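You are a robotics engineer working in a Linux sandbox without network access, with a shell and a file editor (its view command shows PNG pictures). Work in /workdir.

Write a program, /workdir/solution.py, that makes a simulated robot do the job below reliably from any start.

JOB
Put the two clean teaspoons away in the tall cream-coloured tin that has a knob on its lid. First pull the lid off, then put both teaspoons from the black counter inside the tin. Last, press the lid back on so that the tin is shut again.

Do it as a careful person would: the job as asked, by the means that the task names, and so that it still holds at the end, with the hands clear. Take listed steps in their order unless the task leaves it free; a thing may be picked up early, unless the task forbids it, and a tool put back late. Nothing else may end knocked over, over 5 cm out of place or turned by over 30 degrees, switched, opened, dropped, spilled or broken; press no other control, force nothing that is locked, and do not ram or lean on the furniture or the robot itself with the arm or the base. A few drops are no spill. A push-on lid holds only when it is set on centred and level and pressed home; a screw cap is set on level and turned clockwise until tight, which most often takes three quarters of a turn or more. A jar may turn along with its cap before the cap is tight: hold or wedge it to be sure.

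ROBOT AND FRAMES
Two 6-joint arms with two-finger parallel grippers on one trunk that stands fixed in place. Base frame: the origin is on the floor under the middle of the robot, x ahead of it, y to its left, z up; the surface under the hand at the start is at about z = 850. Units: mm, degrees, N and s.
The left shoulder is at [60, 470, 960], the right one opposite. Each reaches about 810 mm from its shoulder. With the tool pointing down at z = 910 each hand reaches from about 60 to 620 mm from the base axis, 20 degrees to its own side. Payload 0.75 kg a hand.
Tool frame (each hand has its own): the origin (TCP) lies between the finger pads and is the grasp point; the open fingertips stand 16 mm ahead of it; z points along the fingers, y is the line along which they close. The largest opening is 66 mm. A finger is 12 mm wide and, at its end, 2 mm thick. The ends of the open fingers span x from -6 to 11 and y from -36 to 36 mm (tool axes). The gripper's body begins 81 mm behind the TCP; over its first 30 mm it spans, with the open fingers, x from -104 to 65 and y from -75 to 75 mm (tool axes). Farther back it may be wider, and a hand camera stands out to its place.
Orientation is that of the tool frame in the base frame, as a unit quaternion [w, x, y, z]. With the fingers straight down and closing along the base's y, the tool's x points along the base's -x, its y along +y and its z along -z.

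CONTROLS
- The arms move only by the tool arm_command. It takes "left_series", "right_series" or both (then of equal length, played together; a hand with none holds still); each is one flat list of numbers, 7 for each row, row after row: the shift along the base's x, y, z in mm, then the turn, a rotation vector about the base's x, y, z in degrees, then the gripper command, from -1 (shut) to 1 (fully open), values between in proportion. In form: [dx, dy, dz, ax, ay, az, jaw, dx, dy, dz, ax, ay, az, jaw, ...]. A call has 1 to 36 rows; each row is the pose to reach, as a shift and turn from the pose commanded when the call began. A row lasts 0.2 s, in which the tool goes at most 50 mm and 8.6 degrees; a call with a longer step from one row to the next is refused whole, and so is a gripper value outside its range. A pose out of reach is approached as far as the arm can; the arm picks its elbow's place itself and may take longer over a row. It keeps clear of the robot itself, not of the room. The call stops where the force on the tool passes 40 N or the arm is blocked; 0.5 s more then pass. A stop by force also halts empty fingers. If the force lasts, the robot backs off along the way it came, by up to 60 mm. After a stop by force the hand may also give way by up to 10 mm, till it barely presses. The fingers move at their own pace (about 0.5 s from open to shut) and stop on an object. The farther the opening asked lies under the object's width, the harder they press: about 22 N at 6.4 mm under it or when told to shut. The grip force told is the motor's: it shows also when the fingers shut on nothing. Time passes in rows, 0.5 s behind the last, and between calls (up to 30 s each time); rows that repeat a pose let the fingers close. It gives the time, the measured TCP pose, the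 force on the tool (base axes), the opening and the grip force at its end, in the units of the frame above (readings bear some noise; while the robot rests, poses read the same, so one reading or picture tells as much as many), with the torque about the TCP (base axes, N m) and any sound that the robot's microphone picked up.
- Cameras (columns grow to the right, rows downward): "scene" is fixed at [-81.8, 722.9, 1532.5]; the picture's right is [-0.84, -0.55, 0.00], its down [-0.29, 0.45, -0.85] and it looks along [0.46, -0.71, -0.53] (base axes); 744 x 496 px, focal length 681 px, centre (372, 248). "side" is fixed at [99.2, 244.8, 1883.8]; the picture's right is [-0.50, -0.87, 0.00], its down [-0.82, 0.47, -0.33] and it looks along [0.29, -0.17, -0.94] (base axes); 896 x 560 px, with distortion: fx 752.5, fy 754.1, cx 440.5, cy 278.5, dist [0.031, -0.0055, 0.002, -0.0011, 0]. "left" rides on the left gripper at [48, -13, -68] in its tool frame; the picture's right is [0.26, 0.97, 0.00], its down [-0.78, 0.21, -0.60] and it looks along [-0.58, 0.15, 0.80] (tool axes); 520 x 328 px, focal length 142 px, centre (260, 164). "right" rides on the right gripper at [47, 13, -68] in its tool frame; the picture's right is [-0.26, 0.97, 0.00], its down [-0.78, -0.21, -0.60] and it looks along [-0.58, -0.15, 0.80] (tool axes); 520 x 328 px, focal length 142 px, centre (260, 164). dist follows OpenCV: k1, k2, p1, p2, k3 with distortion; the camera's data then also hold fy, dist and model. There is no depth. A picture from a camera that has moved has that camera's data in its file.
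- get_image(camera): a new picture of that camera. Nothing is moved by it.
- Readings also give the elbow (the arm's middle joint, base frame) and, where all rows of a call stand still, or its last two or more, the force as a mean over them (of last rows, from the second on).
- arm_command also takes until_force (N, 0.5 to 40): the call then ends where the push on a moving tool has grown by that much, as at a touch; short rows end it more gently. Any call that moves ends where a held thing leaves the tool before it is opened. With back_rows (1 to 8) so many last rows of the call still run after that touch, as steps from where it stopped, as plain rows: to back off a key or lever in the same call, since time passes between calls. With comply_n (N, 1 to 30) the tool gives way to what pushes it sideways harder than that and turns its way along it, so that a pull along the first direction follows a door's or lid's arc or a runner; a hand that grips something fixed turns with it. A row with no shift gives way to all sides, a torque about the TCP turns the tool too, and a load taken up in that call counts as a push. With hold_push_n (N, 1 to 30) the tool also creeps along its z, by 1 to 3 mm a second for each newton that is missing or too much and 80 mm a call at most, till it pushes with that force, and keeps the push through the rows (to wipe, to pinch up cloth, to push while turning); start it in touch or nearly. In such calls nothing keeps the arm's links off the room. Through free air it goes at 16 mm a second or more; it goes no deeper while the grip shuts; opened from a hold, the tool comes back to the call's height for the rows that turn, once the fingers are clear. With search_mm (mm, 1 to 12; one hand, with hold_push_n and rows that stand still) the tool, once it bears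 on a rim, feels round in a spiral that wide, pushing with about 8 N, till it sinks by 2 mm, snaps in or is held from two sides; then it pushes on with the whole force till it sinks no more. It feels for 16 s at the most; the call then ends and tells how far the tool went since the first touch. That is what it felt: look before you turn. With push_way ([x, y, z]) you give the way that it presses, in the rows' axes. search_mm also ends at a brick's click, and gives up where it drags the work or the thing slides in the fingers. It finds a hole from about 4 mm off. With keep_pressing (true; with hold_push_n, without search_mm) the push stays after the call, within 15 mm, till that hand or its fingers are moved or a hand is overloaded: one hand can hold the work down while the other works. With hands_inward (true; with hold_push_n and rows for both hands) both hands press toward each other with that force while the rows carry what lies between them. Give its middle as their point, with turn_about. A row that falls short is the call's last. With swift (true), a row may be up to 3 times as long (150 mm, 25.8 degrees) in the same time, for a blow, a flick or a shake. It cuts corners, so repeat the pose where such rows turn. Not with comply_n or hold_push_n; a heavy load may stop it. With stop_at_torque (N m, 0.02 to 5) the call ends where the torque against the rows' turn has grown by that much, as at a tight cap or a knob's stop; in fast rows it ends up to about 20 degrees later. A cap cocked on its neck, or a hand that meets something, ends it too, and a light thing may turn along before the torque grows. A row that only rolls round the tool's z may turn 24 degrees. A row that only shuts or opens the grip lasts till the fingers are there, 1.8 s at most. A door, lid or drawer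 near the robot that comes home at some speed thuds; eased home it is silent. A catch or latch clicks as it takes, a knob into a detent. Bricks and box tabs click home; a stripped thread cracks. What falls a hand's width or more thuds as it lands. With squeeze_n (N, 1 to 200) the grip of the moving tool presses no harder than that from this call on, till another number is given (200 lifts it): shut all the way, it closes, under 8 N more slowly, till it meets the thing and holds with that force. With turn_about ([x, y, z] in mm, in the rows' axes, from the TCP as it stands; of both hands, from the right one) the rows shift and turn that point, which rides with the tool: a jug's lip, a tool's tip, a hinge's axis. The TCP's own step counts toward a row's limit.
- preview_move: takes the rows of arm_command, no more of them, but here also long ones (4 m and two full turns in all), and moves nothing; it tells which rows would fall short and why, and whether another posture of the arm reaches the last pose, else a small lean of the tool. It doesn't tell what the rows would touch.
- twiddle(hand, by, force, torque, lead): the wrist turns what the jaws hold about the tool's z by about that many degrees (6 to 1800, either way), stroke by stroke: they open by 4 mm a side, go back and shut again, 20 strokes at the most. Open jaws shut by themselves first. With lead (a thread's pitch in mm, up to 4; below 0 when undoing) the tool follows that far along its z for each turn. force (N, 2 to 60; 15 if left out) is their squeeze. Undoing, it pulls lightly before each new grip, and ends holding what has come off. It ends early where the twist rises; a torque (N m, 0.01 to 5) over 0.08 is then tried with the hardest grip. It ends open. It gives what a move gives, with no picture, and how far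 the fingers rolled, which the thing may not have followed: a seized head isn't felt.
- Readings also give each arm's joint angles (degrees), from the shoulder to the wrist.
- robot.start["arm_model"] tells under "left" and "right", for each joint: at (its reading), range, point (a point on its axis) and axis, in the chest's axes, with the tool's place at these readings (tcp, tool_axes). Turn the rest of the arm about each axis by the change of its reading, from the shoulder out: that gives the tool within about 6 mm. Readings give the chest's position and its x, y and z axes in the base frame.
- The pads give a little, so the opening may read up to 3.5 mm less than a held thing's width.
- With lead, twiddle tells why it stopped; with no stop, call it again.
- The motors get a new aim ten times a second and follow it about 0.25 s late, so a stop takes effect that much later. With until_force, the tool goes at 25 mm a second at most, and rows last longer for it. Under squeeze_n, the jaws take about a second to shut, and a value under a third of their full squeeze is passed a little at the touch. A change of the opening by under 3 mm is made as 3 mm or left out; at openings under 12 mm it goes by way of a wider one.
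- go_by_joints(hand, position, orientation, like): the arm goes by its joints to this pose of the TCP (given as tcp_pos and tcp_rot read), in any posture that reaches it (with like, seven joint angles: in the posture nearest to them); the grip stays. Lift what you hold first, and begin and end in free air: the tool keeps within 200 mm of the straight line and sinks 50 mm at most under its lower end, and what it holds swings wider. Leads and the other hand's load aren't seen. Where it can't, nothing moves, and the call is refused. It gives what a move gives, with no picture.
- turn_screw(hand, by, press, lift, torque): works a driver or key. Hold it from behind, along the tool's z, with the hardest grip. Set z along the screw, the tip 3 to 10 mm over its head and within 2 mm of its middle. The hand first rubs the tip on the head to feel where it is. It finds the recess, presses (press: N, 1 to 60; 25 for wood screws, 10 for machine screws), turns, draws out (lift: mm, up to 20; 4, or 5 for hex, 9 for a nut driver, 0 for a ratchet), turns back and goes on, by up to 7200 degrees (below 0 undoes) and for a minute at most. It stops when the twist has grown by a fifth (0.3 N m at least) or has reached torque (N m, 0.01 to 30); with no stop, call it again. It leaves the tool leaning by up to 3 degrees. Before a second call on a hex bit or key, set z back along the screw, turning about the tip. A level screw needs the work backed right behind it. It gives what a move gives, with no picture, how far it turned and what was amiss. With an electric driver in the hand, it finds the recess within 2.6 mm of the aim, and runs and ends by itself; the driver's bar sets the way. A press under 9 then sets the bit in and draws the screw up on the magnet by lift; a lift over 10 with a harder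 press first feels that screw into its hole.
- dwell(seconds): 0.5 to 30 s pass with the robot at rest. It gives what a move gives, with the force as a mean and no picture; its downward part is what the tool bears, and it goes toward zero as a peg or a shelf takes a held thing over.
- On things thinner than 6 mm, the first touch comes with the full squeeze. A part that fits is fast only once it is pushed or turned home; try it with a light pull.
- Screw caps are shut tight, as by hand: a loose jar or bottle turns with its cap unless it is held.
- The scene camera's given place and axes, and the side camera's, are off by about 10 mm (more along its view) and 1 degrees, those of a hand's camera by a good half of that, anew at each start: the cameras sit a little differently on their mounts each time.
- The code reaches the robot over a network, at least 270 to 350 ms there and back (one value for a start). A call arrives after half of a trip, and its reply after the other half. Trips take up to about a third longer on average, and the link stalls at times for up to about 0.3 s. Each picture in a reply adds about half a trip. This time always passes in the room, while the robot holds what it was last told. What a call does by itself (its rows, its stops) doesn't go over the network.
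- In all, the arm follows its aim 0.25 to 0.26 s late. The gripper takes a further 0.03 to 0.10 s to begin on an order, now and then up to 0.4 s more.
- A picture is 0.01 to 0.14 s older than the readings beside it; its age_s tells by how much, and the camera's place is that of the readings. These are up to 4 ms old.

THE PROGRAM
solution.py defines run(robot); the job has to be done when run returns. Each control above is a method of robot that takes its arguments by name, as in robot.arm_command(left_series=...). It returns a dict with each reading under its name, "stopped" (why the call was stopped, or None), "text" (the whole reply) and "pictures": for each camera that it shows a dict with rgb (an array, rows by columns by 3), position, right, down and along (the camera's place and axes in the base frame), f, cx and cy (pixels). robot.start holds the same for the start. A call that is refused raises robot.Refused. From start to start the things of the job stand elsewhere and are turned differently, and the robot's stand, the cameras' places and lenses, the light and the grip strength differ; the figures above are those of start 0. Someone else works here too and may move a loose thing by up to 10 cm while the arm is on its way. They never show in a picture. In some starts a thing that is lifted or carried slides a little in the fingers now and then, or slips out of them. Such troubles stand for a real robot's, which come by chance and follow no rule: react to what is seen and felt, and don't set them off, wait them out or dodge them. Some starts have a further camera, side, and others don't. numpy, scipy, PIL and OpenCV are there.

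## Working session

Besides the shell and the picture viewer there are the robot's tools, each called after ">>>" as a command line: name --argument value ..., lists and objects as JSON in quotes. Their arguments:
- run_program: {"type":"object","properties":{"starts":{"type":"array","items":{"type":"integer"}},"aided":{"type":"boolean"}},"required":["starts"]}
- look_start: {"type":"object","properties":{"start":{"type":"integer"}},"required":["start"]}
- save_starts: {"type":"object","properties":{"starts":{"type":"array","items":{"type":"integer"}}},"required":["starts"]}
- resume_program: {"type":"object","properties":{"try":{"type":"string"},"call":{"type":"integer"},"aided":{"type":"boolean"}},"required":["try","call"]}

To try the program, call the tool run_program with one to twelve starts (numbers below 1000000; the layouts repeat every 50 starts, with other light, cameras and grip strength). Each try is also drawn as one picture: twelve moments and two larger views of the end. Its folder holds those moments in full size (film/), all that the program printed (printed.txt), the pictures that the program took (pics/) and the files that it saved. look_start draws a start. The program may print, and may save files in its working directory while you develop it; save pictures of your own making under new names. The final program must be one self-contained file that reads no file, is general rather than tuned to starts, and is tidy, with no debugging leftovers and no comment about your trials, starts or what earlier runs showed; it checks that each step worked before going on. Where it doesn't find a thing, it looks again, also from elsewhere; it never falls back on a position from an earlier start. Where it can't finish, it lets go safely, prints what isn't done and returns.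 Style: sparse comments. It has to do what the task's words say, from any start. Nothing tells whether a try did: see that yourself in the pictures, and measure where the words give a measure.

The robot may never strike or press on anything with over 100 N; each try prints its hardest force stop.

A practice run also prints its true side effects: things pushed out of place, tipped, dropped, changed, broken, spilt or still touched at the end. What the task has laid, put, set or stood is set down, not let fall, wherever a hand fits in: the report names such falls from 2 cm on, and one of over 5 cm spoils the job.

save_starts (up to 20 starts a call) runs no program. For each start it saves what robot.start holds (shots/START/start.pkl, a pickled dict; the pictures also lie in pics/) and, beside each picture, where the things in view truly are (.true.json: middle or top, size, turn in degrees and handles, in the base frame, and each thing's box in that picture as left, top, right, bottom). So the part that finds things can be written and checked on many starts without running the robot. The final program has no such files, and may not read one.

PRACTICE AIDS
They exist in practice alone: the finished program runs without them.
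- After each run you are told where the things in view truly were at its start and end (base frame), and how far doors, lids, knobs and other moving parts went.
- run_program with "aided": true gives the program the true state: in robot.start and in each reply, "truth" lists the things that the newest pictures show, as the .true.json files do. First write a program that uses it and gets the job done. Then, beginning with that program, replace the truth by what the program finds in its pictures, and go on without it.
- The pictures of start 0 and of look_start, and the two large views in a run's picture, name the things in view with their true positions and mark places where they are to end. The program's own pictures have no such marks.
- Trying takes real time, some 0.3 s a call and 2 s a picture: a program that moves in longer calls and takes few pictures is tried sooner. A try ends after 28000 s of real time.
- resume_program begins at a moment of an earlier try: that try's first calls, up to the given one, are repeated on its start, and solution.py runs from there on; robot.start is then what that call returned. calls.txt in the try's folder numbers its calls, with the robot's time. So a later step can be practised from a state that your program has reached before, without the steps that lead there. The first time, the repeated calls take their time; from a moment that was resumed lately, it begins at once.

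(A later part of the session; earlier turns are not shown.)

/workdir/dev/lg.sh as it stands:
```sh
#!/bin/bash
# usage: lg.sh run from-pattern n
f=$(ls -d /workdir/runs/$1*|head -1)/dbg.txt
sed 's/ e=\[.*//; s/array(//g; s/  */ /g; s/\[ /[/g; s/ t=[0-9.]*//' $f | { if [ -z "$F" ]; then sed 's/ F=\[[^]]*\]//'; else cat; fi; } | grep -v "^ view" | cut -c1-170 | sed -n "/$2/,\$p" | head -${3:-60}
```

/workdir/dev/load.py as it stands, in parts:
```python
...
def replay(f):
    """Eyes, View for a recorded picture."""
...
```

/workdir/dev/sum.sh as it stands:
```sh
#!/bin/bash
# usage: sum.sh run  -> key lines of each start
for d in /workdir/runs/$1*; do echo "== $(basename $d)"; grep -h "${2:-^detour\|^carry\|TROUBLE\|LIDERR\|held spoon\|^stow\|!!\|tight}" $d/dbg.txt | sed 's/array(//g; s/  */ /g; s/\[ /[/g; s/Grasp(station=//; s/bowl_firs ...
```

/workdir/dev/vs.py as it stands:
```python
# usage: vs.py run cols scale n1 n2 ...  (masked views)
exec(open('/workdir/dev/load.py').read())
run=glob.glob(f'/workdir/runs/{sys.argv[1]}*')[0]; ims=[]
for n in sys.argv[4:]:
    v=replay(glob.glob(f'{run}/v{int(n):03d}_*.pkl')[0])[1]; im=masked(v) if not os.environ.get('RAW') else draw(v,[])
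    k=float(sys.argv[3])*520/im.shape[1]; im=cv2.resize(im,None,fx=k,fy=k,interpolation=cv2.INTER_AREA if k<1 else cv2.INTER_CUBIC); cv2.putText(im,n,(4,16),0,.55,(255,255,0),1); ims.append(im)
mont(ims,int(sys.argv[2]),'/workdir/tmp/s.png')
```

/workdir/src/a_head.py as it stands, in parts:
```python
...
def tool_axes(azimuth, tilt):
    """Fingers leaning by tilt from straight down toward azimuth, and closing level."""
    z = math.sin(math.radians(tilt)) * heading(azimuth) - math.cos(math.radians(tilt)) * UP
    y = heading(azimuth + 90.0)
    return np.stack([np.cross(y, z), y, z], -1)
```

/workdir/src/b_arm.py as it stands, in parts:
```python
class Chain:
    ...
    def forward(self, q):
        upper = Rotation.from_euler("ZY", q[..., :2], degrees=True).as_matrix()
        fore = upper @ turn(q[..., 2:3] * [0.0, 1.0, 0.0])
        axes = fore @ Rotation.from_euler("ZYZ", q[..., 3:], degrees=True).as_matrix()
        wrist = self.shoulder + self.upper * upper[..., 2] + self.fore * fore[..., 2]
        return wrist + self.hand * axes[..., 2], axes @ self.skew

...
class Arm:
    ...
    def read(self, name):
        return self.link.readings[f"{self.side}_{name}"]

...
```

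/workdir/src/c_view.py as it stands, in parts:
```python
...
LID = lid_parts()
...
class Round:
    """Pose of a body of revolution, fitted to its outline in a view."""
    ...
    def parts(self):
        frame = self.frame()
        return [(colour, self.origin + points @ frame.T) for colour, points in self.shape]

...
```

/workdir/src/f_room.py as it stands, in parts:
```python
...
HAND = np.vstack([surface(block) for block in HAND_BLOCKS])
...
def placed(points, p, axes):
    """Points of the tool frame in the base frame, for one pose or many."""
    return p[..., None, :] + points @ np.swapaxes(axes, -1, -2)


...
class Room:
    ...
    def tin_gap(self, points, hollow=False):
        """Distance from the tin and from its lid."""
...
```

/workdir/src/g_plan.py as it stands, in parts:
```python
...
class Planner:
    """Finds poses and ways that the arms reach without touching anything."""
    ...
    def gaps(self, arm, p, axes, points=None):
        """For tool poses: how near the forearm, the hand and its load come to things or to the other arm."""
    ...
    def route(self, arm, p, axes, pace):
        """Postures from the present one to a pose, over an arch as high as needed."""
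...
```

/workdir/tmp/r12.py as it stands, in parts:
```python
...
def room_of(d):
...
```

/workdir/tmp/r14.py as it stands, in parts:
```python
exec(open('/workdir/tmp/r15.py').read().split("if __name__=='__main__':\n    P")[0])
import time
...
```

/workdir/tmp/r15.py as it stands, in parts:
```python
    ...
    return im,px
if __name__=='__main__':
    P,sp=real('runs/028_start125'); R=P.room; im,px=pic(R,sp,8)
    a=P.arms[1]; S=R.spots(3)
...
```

>>> run_program --starts '[167,175,183,104,110,112]' --aided true

```text
start 167: the program ran to its end; ended at 607 s after 301 calls; force stops 0; side effects: none; picture: runs/029_start167/film.png
truly, at the start (base frame, mm): tea canister middle [645.0, 152.0, 917.0], turned -150.0 degrees; teaspoon middle [460.0, 250.0, 857.0], turned -90.0 degrees; teaspoon middle [480.0, -140.0, 857.0], turned -90.0 degrees; kitchen scale tare button middle [354.0, -585.0, 869.0], slid to -0.0 (shut 0.0, open 2.0); can of tomatoes middle [380.0, 50.0, 905.0], turned -90.0 degrees; kitchen scale middle [440.0, -530.0, 859.0], turned -90.0 degrees; ramekin middle [400.0, -310.0, 873.0], turned -90.0 degrees; lid middle [645.0, 152.0, 993.0], turned -150.0 degrees; mortar middle [648.0, -362.0, 895.0], turned -90.0 degrees
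truly, at the end (base frame, mm): tea canister middle [652.0, 155.0, 917.0], turned -148.0 degrees; teaspoon middle [648.0, 150.0, 906.0], turned 144.0 degrees; teaspoon middle [649.0, 157.0, 906.0], turned 61.0 degrees; kitchen scale middle [440.0, -530.0, 859.0], turned -90.0 degrees; kitchen scale tare button middle [354.0, -585.0, 869.0], slid to -0.0 (shut 0.0, open 2.0); ramekin middle [400.0, -310.0, 873.0], turned -90.0 degrees; garlic bulb middle [619.0, 569.0, 877.0], turned -90.0 degrees; garlic skin middle [608.0, 567.0, 866.0], turned -90.0 degrees; garlic skin middle [613.0, 556.0, 866.0], turned -90.0 degrees; mortar middle [648.0, -362.0, 895.0], turned -90.0 degrees; garlic skin middle [628.0, 557.0, 866.0], turned -90.0 degrees; garlic skin middle [629.0, 574.0, 866.0], turned -90.0 degrees; pestle middle [670.0, -570.0, 869.0], turned -65.0 degrees; lid middle [652.0, 155.0, 993.0], turned -147.0 degrees
truly, parts that move: kitchen scale tare button slides from 0 (shut) to 2 (open) mm: -0 at the start, -0 to -0 on the way, -0 at the end; dial turns from 0 (shut) to 355 (open) degrees: 0 at the start, 0 to 0 on the way, 0 at the end
  trouble: stow_spoon 125 something slipped out of the right hand
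  trouble: close_tin 254 the left hand cannot reach [663.0, 153.0, 1023.0]

start 175: the program ran to its end; ended at 373 s after 187 calls; force stops 0; side effects: none; picture: runs/029_start175/film.png
truly, at the start (base frame, mm): tea canister middle [570.0, -145.0, 917.0], turned 10.0 degrees; teaspoon middle [460.0, 200.0, 857.0], turned -90.0 degrees; teaspoon middle [480.0, -190.0, 857.0], turned -90.0 degrees; lid middle [570.0, -145.0, 993.0], turned 10.0 degrees; can of tomatoes middle [380.0, 0.0, 905.0], turned -90.0 degrees; ramekin middle [400.0, -360.0, 873.0], turned -90.0 degrees; garlic bulb middle [619.0, 519.0, 877.0], turned -90.0 degrees; garlic skin middle [608.0, 517.0, 866.0], turned -90.0 degrees; garlic skin middle [613.0, 506.0, 866.0], turned -90.0 degrees
truly, at the end (base frame, mm): tea canister middle [571.0, -146.0, 917.0], turned 10.0 degrees; teaspoon middle [567.0, -125.0, 918.0], turned -60.0 degrees; teaspoon middle [571.0, -147.0, 905.0], turned 37.0 degrees; ramekin middle [400.0, -360.0, 873.0], turned -90.0 degrees; kitchen scale middle [440.0, -580.0, 859.0], turned -90.0 degrees; kitchen scale tare button middle [354.0, -635.0, 869.0], slid to -0.0 (shut 0.0, open 2.0); garlic bulb middle [619.0, 519.0, 877.0], turned -90.0 degrees; garlic skin middle [613.0, 506.0, 866.0], turned -90.0 degrees; mortar middle [648.0, -412.0, 895.0], turned -90.0 degrees; garlic skin middle [628.0, 507.0, 866.0], turned -90.0 degrees; lid middle [571.0, -146.0, 993.0], turned 9.0 degrees; pestle middle [670.0, -620.0, 869.0], turned -65.0 degrees
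truly, parts that move: kitchen scale tare button slides from 0 (shut) to 2 (open) mm: -0 at the start, -0 to -0 on the way, -0 at the end

start 183: the program ran to its end; ended at 338 s after 182 calls; force stops 0; side effects: none; picture: runs/029_start183/film.png
truly, at the start (base frame, mm): tea canister middle [657.0, -155.0, 917.0], turned 98.0 degrees; teaspoon middle [510.0, 150.0, 857.0], turned -90.0 degrees; teaspoon middle [530.0, -240.0, 857.0], turned -90.0 degrees; can of tomatoes middle [430.0, -50.0, 905.0], turned -90.0 degrees; lid middle [657.0, -155.0, 993.0], turned 98.0 degrees; ramekin middle [450.0, -410.0, 873.0], turned -90.0 degrees
truly, at the end (base frame, mm): tea canister middle [657.0, -159.0, 917.0], turned 96.0 degrees; teaspoon middle [653.0, -171.0, 915.0], turned 69.0 degrees; teaspoon middle [656.0, -154.0, 907.0], turned -174.0 degrees; ramekin middle [450.0, -410.0, 873.0], turned -90.0 degrees; kitchen scale middle [490.0, -630.0, 859.0], turned -90.0 degrees; kitchen scale tare button middle [404.0, -685.0, 869.0], slid to -0.0 (shut 0.0, open 2.0); mortar middle [698.0, -462.0, 895.0], turned -90.0 degrees; lid middle [657.0, -159.0, 993.0], turned 84.0 degrees
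truly, parts that move: kitchen scale tare button slides from 0 (shut) to 2 (open) mm: -0 at the start, -0 to -0 on the way, -0 at the end

start 104: the program ran to its end; ended at 403 s after 208 calls; force stops 0; side effects: none; picture: runs/029_start104/film.png
truly, at the start (base frame, mm): tea canister middle [637.0, 126.0, 917.0], turned 70.0 degrees; teaspoon middle [510.0, 200.0, 857.0], turned -90.0 degrees; teaspoon middle [530.0, -190.0, 857.0], turned -90.0 degrees; can of tomatoes middle [430.0, 0.0, 905.0], turned -90.0 degrees; ramekin middle [450.0, -360.0, 873.0], turned -90.0 degrees
truly, at the end (base frame, mm): tea canister middle [638.0, 127.0, 917.0], turned 73.0 degrees; teaspoon middle [648.0, 123.0, 914.0], turned 148.0 degrees; teaspoon middle [633.0, 125.0, 907.0], turned 107.0 degrees; ramekin middle [450.0, -360.0, 873.0], turned -90.0 degrees; kitchen scale middle [490.0, -580.0, 859.0], turned -90.0 degrees; kitchen scale tare button middle [404.0, -635.0, 869.0], slid to -0.0 (shut 0.0, open 2.0); garlic bulb middle [669.0, 519.0, 877.0], turned -90.0 degrees; garlic skin middle [658.0, 516.0, 866.0], turned -90.0 degrees; garlic skin middle [663.0, 505.0, 866.0], turned -90.0 degrees; garlic skin middle [665.0, 526.0, 866.0], turned -90.0 degrees; mortar middle [698.0, -412.0, 895.0], turned -90.0 degrees; garlic skin middle [679.0, 507.0, 866.0], turned -90.0 degrees; garlic skin middle [679.0, 524.0, 866.0], turned -90.0 degrees
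truly, parts that move: kitchen scale tare button slides from 0 (shut) to 2 (open) mm: -0 at the start, -0 to -0 on the way, -0 at the end

start 110: the program ran to its end; ended at 865 s after 444 calls; force stops 0; side effects: tea canister tipped; tea canister was pushed out of place; picture: runs/029_start110/film.png
truly, at the start (base frame, mm): tea canister middle [639.0, -112.0, 917.0], turned 55.0 degrees; teaspoon middle [460.0, 200.0, 857.0], turned -90.0 degrees; teaspoon middle [480.0, -190.0, 857.0], turned -90.0 degrees; can of tomatoes middle [380.0, 0.0, 905.0], turned -90.0 degrees; ramekin middle [400.0, -360.0, 873.0], turned -90.0 degrees; lid middle [639.0, -112.0, 993.0], turned 55.0 degrees
truly, at the end (base frame, mm): tea canister middle [664.0, -60.0, 902.0], turned 69.0 degrees; teaspoon middle [563.0, 238.0, 857.0], turned -104.0 degrees; teaspoon middle [480.0, -190.0, 857.0], turned -90.0 degrees; ramekin middle [400.0, -360.0, 873.0], turned -90.0 degrees; kitchen scale middle [440.0, -580.0, 859.0], turned -90.0 degrees; kitchen scale tare button middle [354.0, -635.0, 869.0], slid to -0.0 (shut 0.0, open 2.0); garlic bulb middle [619.0, 519.0, 877.0], turned -90.0 degrees; garlic skin middle [608.0, 517.0, 866.0], turned -90.0 degrees; garlic skin middle [613.0, 506.0, 866.0], turned -90.0 degrees; mortar middle [648.0, -412.0, 895.0], turned -90.0 degrees; garlic skin middle [628.0, 507.0, 866.0], turned -90.0 degrees; pestle middle [670.0, -620.0, 869.0], turned -65.0 degrees
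truly, parts that move: kitchen scale tare button slides from 0 (shut) to 2 (open) mm: -0 at the start, -0 to -0 on the way, -0 at the end; dial turns from 0 (shut) to 355 (open) degrees: 0 at the start, 0 to 0 on the way, 0 at the end
  trouble: open_tin 95 the tin is not where it was
  trouble: stow_spoon 119 something slipped out of the left hand
  trouble: stow_spoon 158 a teaspoon is not where it was
  trouble: stow_spoon 210 the tin is not where it was
  trouble: stow_spoon 260 the tin is not where it was
  trouble: stow_spoon 310 the tin is not where it was
  trouble: close_tin 343 the tin is not where it was
  trouble: close_tin 376 the tin is not where it was
  trouble: close_tin 409 the tin is not where it was
  trouble: close_tin 442 the tin is not where it was
Stopped: the tin is not where it was.
Not done: the teaspoons are not both in the tin.
Not done: the tin is not shut.

start 112: the program ran to its end; ended at 457 s after 227 calls; force stops 0; side effects: none; picture: runs/029_start112/film.png
truly, at the start (base frame, mm): tea canister middle [606.0, -121.0, 917.0], turned 161.0 degrees; teaspoon middle [460.0, 200.0, 857.0], turned -90.0 degrees; teaspoon middle [480.0, -190.0, 857.0], turned -90.0 degrees; can of tomatoes middle [380.0, 0.0, 905.0], turned -90.0 degrees; lid middle [606.0, -121.0, 993.0], turned 161.0 degrees; ramekin middle [400.0, -360.0, 873.0], turned -90.0 degrees; garlic bulb middle [619.0, 519.0, 877.0], turned -90.0 degrees; garlic skin middle [608.0, 517.0, 866.0], turned -90.0 degrees; garlic skin middle [613.0, 506.0, 866.0], turned -90.0 degrees; garlic skin middle [615.0, 526.0, 866.0], turned -90.0 degrees; garlic skin middle [628.0, 507.0, 866.0], turned -90.0 degrees
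truly, at the end (base frame, mm): tea canister middle [607.0, -122.0, 917.0], turned 160.0 degrees; teaspoon middle [592.0, -135.0, 910.0], turned -50.0 degrees; teaspoon middle [605.0, -122.0, 906.0], turned 67.0 degrees; ramekin middle [400.0, -360.0, 873.0], turned -90.0 degrees; kitchen scale middle [440.0, -580.0, 859.0], turned -90.0 degrees; kitchen scale tare button middle [354.0, -635.0, 869.0], slid to -0.0 (shut 0.0, open 2.0); garlic bulb middle [619.0, 519.0, 877.0], turned -90.0 degrees; garlic skin middle [608.0, 517.0, 866.0], turned -90.0 degrees; garlic skin middle [613.0, 506.0, 866.0], turned -90.0 degrees; garlic skin middle [615.0, 526.0, 866.0], turned -90.0 degrees; mortar middle [648.0, -412.0, 895.0], turned -90.0 degrees; garlic skin middle [628.0, 507.0, 866.0], turned -90.0 degrees; garlic skin middle [629.0, 524.0, 866.0], turned -90.0 degrees; pestle middle [670.0, -620.0, 869.0], turned -65.0 degrees; lid middle [607.0, -122.0, 993.0], turned 160.0 degrees
truly, parts that move: kitchen scale tare button slides from 0 (shut) to 2 (open) mm: -0 at the start, -0 to -0 on the way, -0 at the end; dial turns from 0 (shut) to 355 (open) degrees: 0 at the start, 0 to 0 on the way, 0 at the end
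  trouble: stow_spoon 88 a teaspoon is not where it was
```

```bash
cd /workdir; dev/sum.sh 029 | head -120
```

```text
== 029_start104
carry left [680. 280. 850.] 48 -15 21.6
 !! pop 
stow left 45, True, 12) 37.2
 =  tilt 65 tip [-3. 5. 18.2] ('relerr', [1.2, -1.5, 6.1]), 64)
 =  tilt 65 tip [-17.4 13.1 -81.8] ('relerr', [2.2, -2.2, 6. ]), 64)
detour right 45, False, 0) [528. -128. 850.] 100.0
stow right 45, True, 36) 79.4
 =  tilt 58 tip [3.6 2.3 12. ] ('relerr', [8.7, -4.3, -1.9]), 124)
 =  tilt 58 tip [9.3 10.7 -32.2] ('relerr', [7.7, -4.1, -4.2]), 125)
carry left [682. 274.4 850. ] 48 -15 5.1
 = LIDERR  -1.7 -2.5 -1.7 tilt 11
 !! snap 
== 029_start110
carry right [560. 40. 850.] 54 15 81.8
 !! pop 
TROUBLE open_tin the tin is not where it was
stow left 45, True, 12) 37.2
 !!  stopped in row 5 (left hand): the held thing left the tool; the commanded pose is now the measured one
TROUBLE stow_spoon something slipped out of the left hand
stow left 45, True, 24) 34.3
TROUBLE stow_spoon a teaspoon is not where it was
TROUBLE stow_spoon the tin is not where it was
TROUBLE stow_spoon the tin is not where it was
TROUBLE stow_spoon the tin is not where it was
carry right [562. 34.6 850. ] 60 15 125.9
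TROUBLE close_tin the tin is not where it was
carry right [559.5 31.9 850. ] 60 15 128.7
TROUBLE close_tin the tin is not where it was
carry right [559.4 32. 850. ] 60 15 141.2
TROUBLE close_tin the tin is not where it was
carry right [559.4 32. 850. ] 60 15 130.5
TROUBLE close_tin the tin is not where it was
== 029_start112
carry right [728. -248. 850.] 48 -15 86.7
 !! pop 
 tight route -1.8
 tight route -2.6
stow left 45, True, 24) 57.0
TROUBLE stow_spoon a teaspoon is not where it was
stow right 87, False, 12) 67.6
 =  tilt 65 tip [-0.8 -0.5 17.6] ('relerr', [-2. , 1.6, 0.6]), 63)
 =  tilt 65 tip [-22.2 -15.7 -64.8] ('relerr', [-2.2, 2.2, 0.2]), 63)
stow left 45, True, 24) 57.0
 =  tilt 65 tip [1.6 1.9 19.8] ('relerr', [3.7, -0.3, -3.3]), 118)
 =  tilt 65 tip [12.9 -15. -52. ] ('relerr', [3.2, 0.3, -3.9]), 117)
carry right [731.2 -252.6 850. ] 48 -15 66.2
 tight route -4.7
 = LIDERR  -0.1 3.6 -0.7 tilt 12
 !! snap 
== 029_start167
carry left [656. 328. 850.] 48 0 18.3
 !! pop 
stow left 45, True, 12) 38.1
 =  tilt 72 tip [-0.7 3.2 17. ] ('relerr', [2.7, 1. , -4. ]), 73)
 =  tilt 72 tip [-20.4 8.6 -73.4] ('relerr', [4.2, 2.5, -3.4]), 73)
detour right 45, True, 0) [464. -96. 850.] 120.0
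 !!  stopped in row 7 (right hand): the held thing left the tool; the commanded pose is now the measured one
TROUBLE stow_spoon something slipped out of the right hand
detour right 56, True, 0) [464. -64. 850.] 120.0
stow right 38, True, 36) 106.2
 =  tilt 45 tip [5.4 -11.6 11.7] ('relerr', [-13.9, 9.6, 7.8]), 40)
 =  tilt 46 tip [14.8 2.3 -39.3] ('relerr', [-14.1, 9.6, 8.2]), 41)
carry left [658.7 324.5 850. ] 48 0 1.4
 = LIDERR  -0.4 -4.4 -0.1 tilt 10
TROUBLE close_tin the left hand cannot reach [663.0, 153.0, 1023.0]
carry left [664.3 325.8 850. ] 48 0 2.5
 = LIDERR  1.1 0.6 0.7 tilt 11
 !! snap 
== 029_start175
carry right [560. -296. 850.] 36 -15 220.0
 !! pop 
 tight route -9.3
stow left 45, True, 24) 59.7
 =  tilt 65 tip [-0.4 2.3 15.1] ('relerr', [-3.6, -9.4, 3.2]), 118)
 =  tilt 65 tip [7.9 -18.2 -53.5] ('relerr', [-3.4, -9.1, 4.6]), 118)
stow right 78, False, 24) 67.6
 =  tilt 65 tip [0.2 -2.3 15.4] ('relerr', [2.4, 2.6, -3.7]), 63)
 =  tilt 65 tip [-22.9 -16.7 -64.8] ('relerr', [3.5, 2.8, -2.9]), 63)
carry right [559.4 -290.2 850. ] 36 -15 78.5
 tight route -0.8
 tight route -9.3
 = LIDERR  1.7 -0.5 1.3 tilt 12
 !! snap 
== 029_start183
carry right [728. -296. 850.] 48 -15 96.8
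 !! pop 
stow left 38, True, 36) 167.3
 =  tilt 44 tip [-5. 11.1 19.1] ('relerr', [-6. , -16.3, 4.2]), 141)
 =  tilt 44 tip [3.8 -4.8 -31.9] ('relerr', [-7.8, -16. , 5.2]), 143)
stow right 87, True, 0) 63.0
 =  tilt 58 tip [1.7 -1.8 16. ] ('relerr', [5.6, -1.1, -1.2]), 60)
 =  tilt 58 tip [-17.7 -12.2 -32.1] ('relerr', [6.4, -1.4, -0.4]), 60)
carry right [729.7 -291.7 850. ] 48 0 109.7
 tight route -6.0
 = LIDERR  3.3 0.1 0.5 tilt 14
 !! snap 
```

```bash
cd /workdir && F=1 dev/lg.sh 029_start110 '^carry' 48
```

```text
carry right [560. 40. 850.] 54 15 81.81269805567455
[47] l travel p=[523. 27. 1109.2] err=[-1.7 2.3 -0.1] tilt=43.7 F=[-19.7, 19.7, -12.0] w=65.8
 = tea [635.9 -112.6 984.9] [-0.6 -1.9] 0.98 153 ('err', [-3.1, -0.6, 0.4]), 0)
[50] r travel p=[560.2 -181.5 1068.7] err=[2.2 -0.7 -4.8] tilt=35.5 F=[20.7, 11.6, 6.7] w=65.8
 = tea [641. -116.9 989.5] [1.6 -1.2] 0.94 179 ('err', [2. , -4.9, 5. ]), 0)
[52] r travel p=[592.3 -149.4 1067.3] err=[-0.3 -3.1 0. ] tilt=53.5 F=[1.6, 0.2, 5.8] w=65.8
 = lid [641.7 -119.1 974.4] [0.7 -2. ] 0.8 141 ('err', [2.7, -7.1, 3.4]), 0)
[54] r move p=[619. -131.2 1035.6] err=[-2.5 1.7 1. ] tilt=53.8 F=[-17.1, -11.4, -2.1] w=65.8
 = lid [641.5 -119.6 973.3] [0.1 -2.6] 0.74 137 ('err', [2.5, -7.6, 2.3]), 0)
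[56] r move p=[640.6 -120.5 1015.3] err=[-1.1 0.8 -0.6] tilt=53.7 F=[-20.5, -11.1, -3.3] w=65.8
[57] r move p=[641.2 -119.9 1013.7] err=[-0.5 1.4 -2.2] tilt=54.2 F=[-8.6, -2.7, 1.9] w=66.1
[58] r move p=[641.4 -120.5 1015.3] err=[-0.3 0.8 -0.6] tilt=53.9 F=[0.8, 2.5, -8.5] w=65.8
[59] r move p=[641.4 -120.8 1017.2] err=[-0.3 0.5 1.3] tilt=54.1 F=[22.9, 13.1, 1.2] w=65.8
[60] r grip p=[642. -122.1 1018.4] err=None tilt=54.3 F=[23.4, 13.1, 2.3] w=19.9
 = lid [641.9 -120.3 974.2] [2.1 -1.9] 0.47 98 ('err', [1.9, -7.3, 3.2]), 0)
 !! pop None
[62] r move p=[643. -122.8 1054.9] err=[1. -0.7 -1.5] tilt=54.2 F=[0.2, -1.2, -8.9] w=19.9
 drift [-0.1 -3.2 -0. ] 1.0 1.0 70
 = lid [642.5 -121.3 1009.7] [4.2 -0.6] 0.44 98 ('err', [0.5, -7.3, 1.7]), 0)
[65] r travel p=[559.9 40.6 954.4] err=[-0.4 3.3 -0.7] tilt=56.6 F=[-16.0, -14.0, 2.7] w=17.1
 = lid [560.6 42.9 911.4] [1.1 0.2] 0.0 92 ('err', [1.6, 2.9, 6.4]), 31)
[67] r move p=[563.7 37.2 923.6] err=[3.4 -0.1 14.5] tilt=58.1 F=[1.0, 0.0, 9.5] w=17.1
[68] r move p=[565.5 37.3 922.2] err=[5.2 0. 23.1] tilt=59.1 F=[2.8, 0.2, 12.9] w=17.1
[69] r move p=[566.8 36.5 920.6] err=[6.5 -0.8 24.5] tilt=59.0 F=[-8.0, -8.0, 13.4] w=17.1
[70] r move p=[567.6 36.3 919.9] err=[7.3 -1. 26.8] tilt=59.0 F=[-1.1, -5.0, 12.5] w=17.1
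[71] r relax p=[567.8 36.5 920.5] err=None tilt=59.1 F=[2.2, 1.0, -0.9] w=17.1
[72] r grip p=[568.2 36.8 921.2] err=None tilt=59.3 F=[-9.8, -6.3, -1.4] w=66.1
[73] r move p=[548.6 -0.8 963.9] err=[2.4 -0.6 -2.8] tilt=59.5 F=[17.0, 14.0, -4.4] w=66.1
[74] r travel p=[558.2 -181.9 1072.5] err=[-0.7 -1.3 -1. ] tilt=35.9 F=[1.2, 0.4, -8.6] w=66.1
[76] r travel p=[487.3 -145.8 1048.2] err=[-0.9 -0.1 -0.9] tilt=51.8 F=[12.4, 13.3, 0.8] w=66.1
[78] r travel p=[593.5 -209.5 1076.6] err=[0. -0.2 3.1] tilt=36.3 F=[-17.4, -4.2, -5.5] w=66.1
[80] l travel p=[336.8 77.1 1105.8] err=[1.5 0.4 0.9] tilt=15.1 F=[14.3, -17.6, 9.5] w=65.8
[82] l travel p=[413.9 282.5 1103.8] err=[0.7 0.4 -1.1] tilt=9.8 F=[15.8, -9.6, 7.4] w=65.8
[84] l travel p=[504.3 533.3 1107.8] err=[-1.3 0.8 2.9] tilt=15.1 F=[-17.2, -3.9, -8.6] w=65.8
[86] l travel p=[389.3 469.9 1150.3] err=[-0.7 0. 0.4] tilt=20.3 F=[13.3, 0.2, 10.7] w=65.8
[87] r travel p=[335.4 -77.1 1106.8] err=[0.1 -0.2 1.9] tilt=15.5 F=[13.5, 17.0, 7.5] w=66.1
[89] r travel p=[414.1 -279.1 1106.8] err=[0.9 3.2 1.9] tilt=10.2 F=[15.0, 7.9, 6.4] w=66.1
[91] r travel p=[505.3 -533.3 1105.7] err=[-0.3 -0.6 0.8] tilt=15.2 F=[-15.1, 3.9, -7.5] w=66.1
[93] r travel p=[390.8 -468.3 1153. ] err=[0.8 1.8 3.1] tilt=20.5 F=[12.5, -1.2, 8.5] w=66.1
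TROUBLE open_tin the tin is not where it was
[96] l grip p=[387.6 468.8 1149.9] err=None tilt=20.4 F=[6.7, 0.6, 3.1] w=65.8
[97] r grip p=[389.6 -467.2 1152.8] err=None tilt=20.3 F=[10.6, -1.5, 4.8] w=66.1
[98] l travel p=[503.5 107.7 1072. ] err=[-0.8 0.1 -1.9] tilt=35.6 F=[-15.4, 12.3, -6.8] w=65.8
 = tea [558.6 46. 987.3] [0.1 2. ] 0.56 144 ('err', [-105.4, 106. , 17.8]), 90)
[100] l travel p=[486.9 126.7 981.3] err=[1.2 -0.5 -2. ] tilt=43.8 F=[15.0, -12.5, 0.1] w=65.8
 = lid [559.2 32. 848.7] [-1.4 -1.2] 0.92 140 ('err', [-3.8, -4. , -1.3]), 0)
[102] l travel p=[389.1 467.7 1150.5] err=[-0.9 -2.2 0.6] tilt=20.3 F=[2.9, -1.0, -6.1] w=65.8
[103] l travel p=[496.6 122.4 1074.1] err=[-1.2 1.5 0.2] tilt=36.0 F=[-14.8, 12.2, -6.6] w=65.8
```

```bash
cd /workdir && grep -n "view" runs/029_start110/dbg.txt | sed -n '13,26p' | tr '\n' ';'; python3 dev/vs.py 029_start110 3 1 18 19 20 21 22 23
```

```text
45:  view 13 right [46];49:  view 14 left [48];51:  view 15 left [49];53:  view 16 right [51];56:  view 17 right [53];59:  view 18 right [55];66:  view 19 right [61];70:  view 20 left [63];72:  view 21 right [64];75:  view 22 right [66];85:  view 23 right [75];87:  view 24 right [77];89:  view 25 right [79];91:  view 26 left [81];
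```

View /workdir/tmp/s.png

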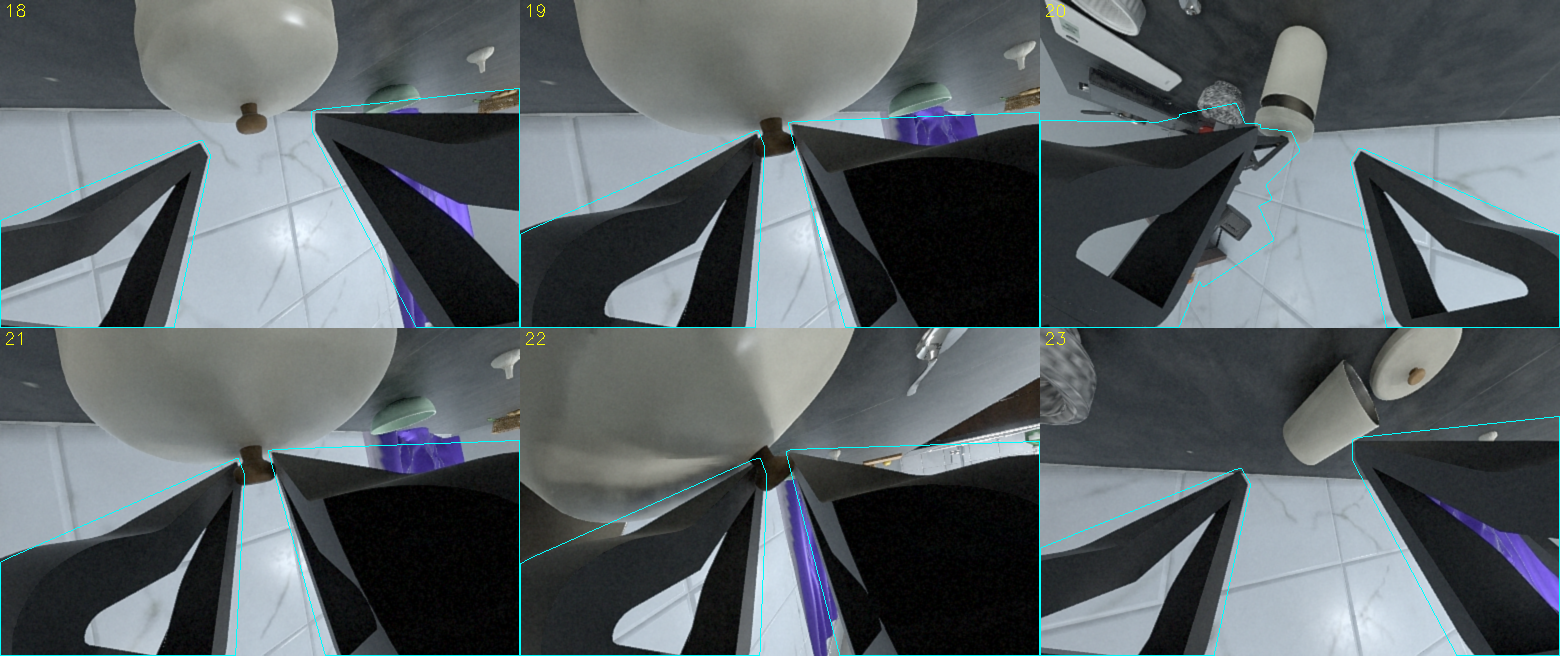

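```bash
cd /workdir && sed -n 64,67p runs/029_start110/calls.txt | cut -c1-300; cat > tmp/r19.py <<'EOF'
exec(open('/workdir/tmp/r15.py').read().split("if __name__=='__main__':\n    P")[0])
d='runs/029_start110'
R,V,sp=room_of(d); R.tin=np.array([641,-116.9,985.])
E,v=replay(d+'/v021_right.pkl'); P=Planner(E.arms,E,R); a=E.arms[1]
lid=Round(LID,[642.5,-121.3,1009.7]); a.load=(lid.parts()[0][1][::3]-a.p)@a.axes; a.opening=0
path=P.route(a,np.array([560.3,37.3,955.]),tool_axes(60.5,56.6),3.0)
p,ax=a.chain.forward(path)
print(a.q)
for q,pp,x in zip(path,p,ax): print(q,pp,R.tin_gap(placed(a.load,pp,x)).min().round(),R.tin_gap(placed(HAND,pp,x)).min().round(),P.gaps(a,pp,x).round())
EOF
python3 tmp/r19.py; ls runs/029_start110/film
```

```text
64 117.5 s get_image
65 121.0 s arm_command
66 121.2 s get_image
67 123.5 s arm_command
[30.  44.9 46.3  4.8 34.3 -2.6]
[30.5 45.6 46.1  6.5 34.1 -4.7] [ 639.8 -113.8 1049.3] 19.0 63.0 19.0
[31.1 46.4 45.8  8.6 33.9 -7.3] [ 635.9 -103.3 1042.8] 12.0 57.0 12.0
[ 31.9  47.4  45.6  11.2  33.6 -10.5] [ 630.7  -90.2 1034.8] 4.0 48.0 4.0
[ 32.8  48.6  45.2  14.5  33.2 -14.5] [ 623.9  -74.2 1025. ] 0.0 37.0 0.0
[ 33.9  50.1  44.8  18.3  32.8 -19.1] [ 615.4  -56.1 1013.9] 0.0 27.0 0.0
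[ 35.1  51.7  44.4  22.4  32.4 -24.2] [ 605.8  -37.  1002.2] 0.0 22.0 0.0
[ 36.3  53.2  43.9  26.5  31.9 -29.2] [595.8 -18.5 990.7] 2.0 18.0 -1.0
[ 37.4  54.7  43.5  30.4  31.5 -33.9] [586.1  -2.1 980.5] 20.0 7.0 -14.0
[ 38.3  55.9  43.2  33.6  31.2 -37.8] [577.7  11.5 971.8] 36.0 0.0 -25.0
[ 39.1  56.9  42.9  36.2  30.9 -41. ] [570.7  22.2 964.9] 49.0 6.0 -32.0
[ 39.6  57.7  42.7  38.3  30.6 -43.6] [565.1  30.4 959.5] 59.0 13.0 -36.0
[ 40.2  58.4  42.5  40.1  30.4 -45.7] [560.3  37.3 955. ] 68.0 18.0 -39.0
00_0s.png
01_39s.png
02_100s.png
03_142s.png
04_199s.png
05_302s.png
06_399s.png
07_567s.png
08_642s.png
09_697s.png
10_807s.png
11_865s.png
```

```bash
cd /workdir && dev/lg.sh 029_start167 '^carry left .658' 42 | tail -32; echo; dev/lg.sh 029_start167 '^detour' 28
```

```text
[232] l move p=[658.9 326.9 893.6] err=[0.3 -1.7 0.4] tilt=48.2 w=66.0
[233] l move p=[657.6 328.5 891.8] err=[-1. -0.1 -1.4] tilt=47.4 w=66.0
[234] l move p=[658.4 327.1 893.4] err=[-0.2 -1.5 0.2] tilt=47.8 w=66.0
[235] l grip p=[658.7 327.9 894.7] err=None tilt=47.9 w=18.7
 = lid [657.4 327.9 851.6] [-0.5 0.3] 0.6 103 ('err', [2.4, 7.9, 0.6]), 1)
[237] l move p=[658. 329.1 947.1] err=[-0.7 1.2 -2.6] tilt=47.5 w=18.5
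[238] l travel p=[650.3 156.7 1063.3] err=[1.8 -1.1 3.6] tilt=48.5 w=18.5
 = lid [654.6 153.8 1017.3] [-17.6 9. ] 0.76 109 ('err', [6.6, 2.8, 1.3]), 17)
 drift [0.3 2. 0. ] 0.8928571428571429 0.9186046511627907 86
[241] l move p=[634.8 166.9 1054.3] err=[-1.6 0.1 -2.6] tilt=40.6 w=18.5
[242] l move p=[636.4 166.5 1047. ] err=[0. -0.3 0.1] tilt=40.9 w=18.5
 = LIDERR near,side,up -0.4 -4.4 -0.1 tilt 10
[244] l move p=[636.4 166.4 1035.7] err=[0. -0.4 0.8] tilt=40.9 w=18.5
[245] l move p=[651.6 161.3 1034. ] err=[0.2 2.4 -0.9] tilt=40.4 w=18.5
[246] l travel p=[670.9 322.3 953.8] err=[1.8 -0.4 -1.3] tilt=29.0 w=18.5
 = lid [660.4 324. 908.8] [-1.1 0.6] 0.72 108 ('err', [-1.6, 3. , 2.8]), 2)
[248] l move p=[671. 321.7 909.5] err=[1.4 -0.8 0.6] tilt=28.5 w=18.5
[249] l move p=[670.5 324.4 898.6] err=[0.9 1.9 -0.3] tilt=28.3 w=18.5
[250] l move p=[670.8 323.7 896.7] err=[1.2 1.2 1.1] tilt=28.7 w=18.5
[251] l move p=[671.7 323.3 896. ] err=[2.1 0.8 3.4] tilt=28.9 w=18.5
[252] l relax p=[671.6 323.4 897.5] err=None tilt=28.7 w=18.3
[253] l grip p=[671.9 323.4 898.6] err=None tilt=28.8 w=65.8
[254] l move p=[649.1 333.4 962. ] err=[0.7 4.7 -0.4] tilt=28.4 w=65.8
TROUBLE close_tin the left hand cannot reach [663.0, 153.0, 1023.0]
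[255] l grip p=[648.8 333.4 962. ] err=None tilt=28.3 w=65.8
[256] l travel p=[390.3 471.5 1147.9] err=[0.3 1.4 -2.2] tilt=19.6 w=65.8
[257] r grip p=[516.8 2.1 1088. ] err=None tilt=53.7 w=66.0
[258] r travel p=[388.4 -471.5 1146.7] err=[-1.6 -1.6 -3.4] tilt=19.6 w=66.0
[259] l travel p=[566.4 213.8 1075.9] err=[0.6 0.3 2.7] tilt=36.3 w=65.8
 = tea [651.7 159.3 986. ] [1.1 1. ] 1.0 144 ('err', [1.7, 5.3, 1.5]), 0)
[261] l travel p=[565.8 357.9 998.4] err=[-0.5 -0.8 1.3] tilt=36.3 w=65.8
 = lid [664.3 325.8 851.2] [-0.2 1.7] 0.96 142 ('err', [3.3, 5.8, 1.2]), 0)

detour right Grasp(station=45, bowl_first=True, lean=0) [464. -96. 850.] 120.0
[112] r travel p=[466.3 -143.2 966.5] err=[-0.2 0.2 0. ] tilt=0.3 w=65.8
 = spoon [482.9 -144.9 847.1] 272 1.0 ('err', [2.9, -4.9]), 2)
[114] r move p=[482.9 -117.1 894.3] err=[1. -0.7 0.7] tilt=0.2 w=31.9
 = spoon [482.6 -145.1 850.8] 272 0.92 ('err', [2.6, -5.1]), 2)
[116] r move p=[482.6 -115.9 882.2] err=[1. 0.7 1.3] tilt=0.4 w=31.9
[117] r move p=[481.9 -116.1 869.8] err=[0.3 0.5 -1.1] tilt=0.2 w=31.9
[118] r move p=[481.4 -116.1 865.4] err=[-0.2 0.5 -1.4] tilt=0.2 w=31.6
[119] r move p=[481.7 -116. 865.3] err=[0.1 0.6 2.9] tilt=0.3 w=31.1
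[120] r move p=[481.7 -116.1 865.4] err=[0.1 0.5 6. ] tilt=0.3 w=31.1
[121] r relax p=[481.6 -116. 865.2] err=None tilt=0.3 w=31.2
[122] r grip p=[481.4 -114.9 865.6] err=None tilt=0.5 w=6.6
[123] r move p=[480.3 -115.9 888.4] err=[-1.3 0.7 -3.5] tilt=0.1 w=6.6
[124] r move p=[466.7 -127.7 933.3] err=[-1.5 0.1 -3.6] tilt=0.3 w=6.5
 !! None stopped in row 7 (right hand): the held thing left the tool; the commanded pose is now the measured one
TROUBLE stow_spoon something slipped out of the right hand
[126] l grip p=[385.1 472.8 1151.9] err=None tilt=19.9 w=66.0
[127] r grip p=[439. -152.4 1020.9] err=None tilt=0.2 w=44.1
[128] r travel p=[391.6 -468.7 1161.8] err=[1.6 1.2 11.7] tilt=21.2 w=44.1
[129] l travel p=[337. 79.3 1104.9] err=[1.7 2.4 -0.2] tilt=14.8 w=66.0
[131] l travel p=[412.9 284.2 1103.8] err=[-0.3 1.9 -1.3] tilt=9.7 w=66.0
[133] l travel p=[506.8 532.8 1104.4] err=[1.2 0.1 -0.7] tilt=15.1 w=66.0
[135] l travel p=[391.1 469.2 1150.2] err=[1.1 -0.9 0.1] tilt=19.9 w=66.0
[136] r travel p=[333.1 -77.6 1114.5] err=[-2.2 -0.9 9.4] tilt=15.6 w=66.0
[138] r travel p=[414.7 -280.9 1116.2] err=[1.5 1.2 11.1] tilt=11.7 w=66.0
[140] r travel p=[505.8 -530.6 1113.4] err=[0.2 1.9 8.3] tilt=15.7 w=66.0
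[142] r travel p=[391.8 -468.4 1158.5] err=[1.8 1.5 8.4] tilt=21.2 w=66.0
[145] l travel p=[593.4 239.5 1088.7] err=[-1. 0.6 0.8] tilt=35.4 w=66.0
```

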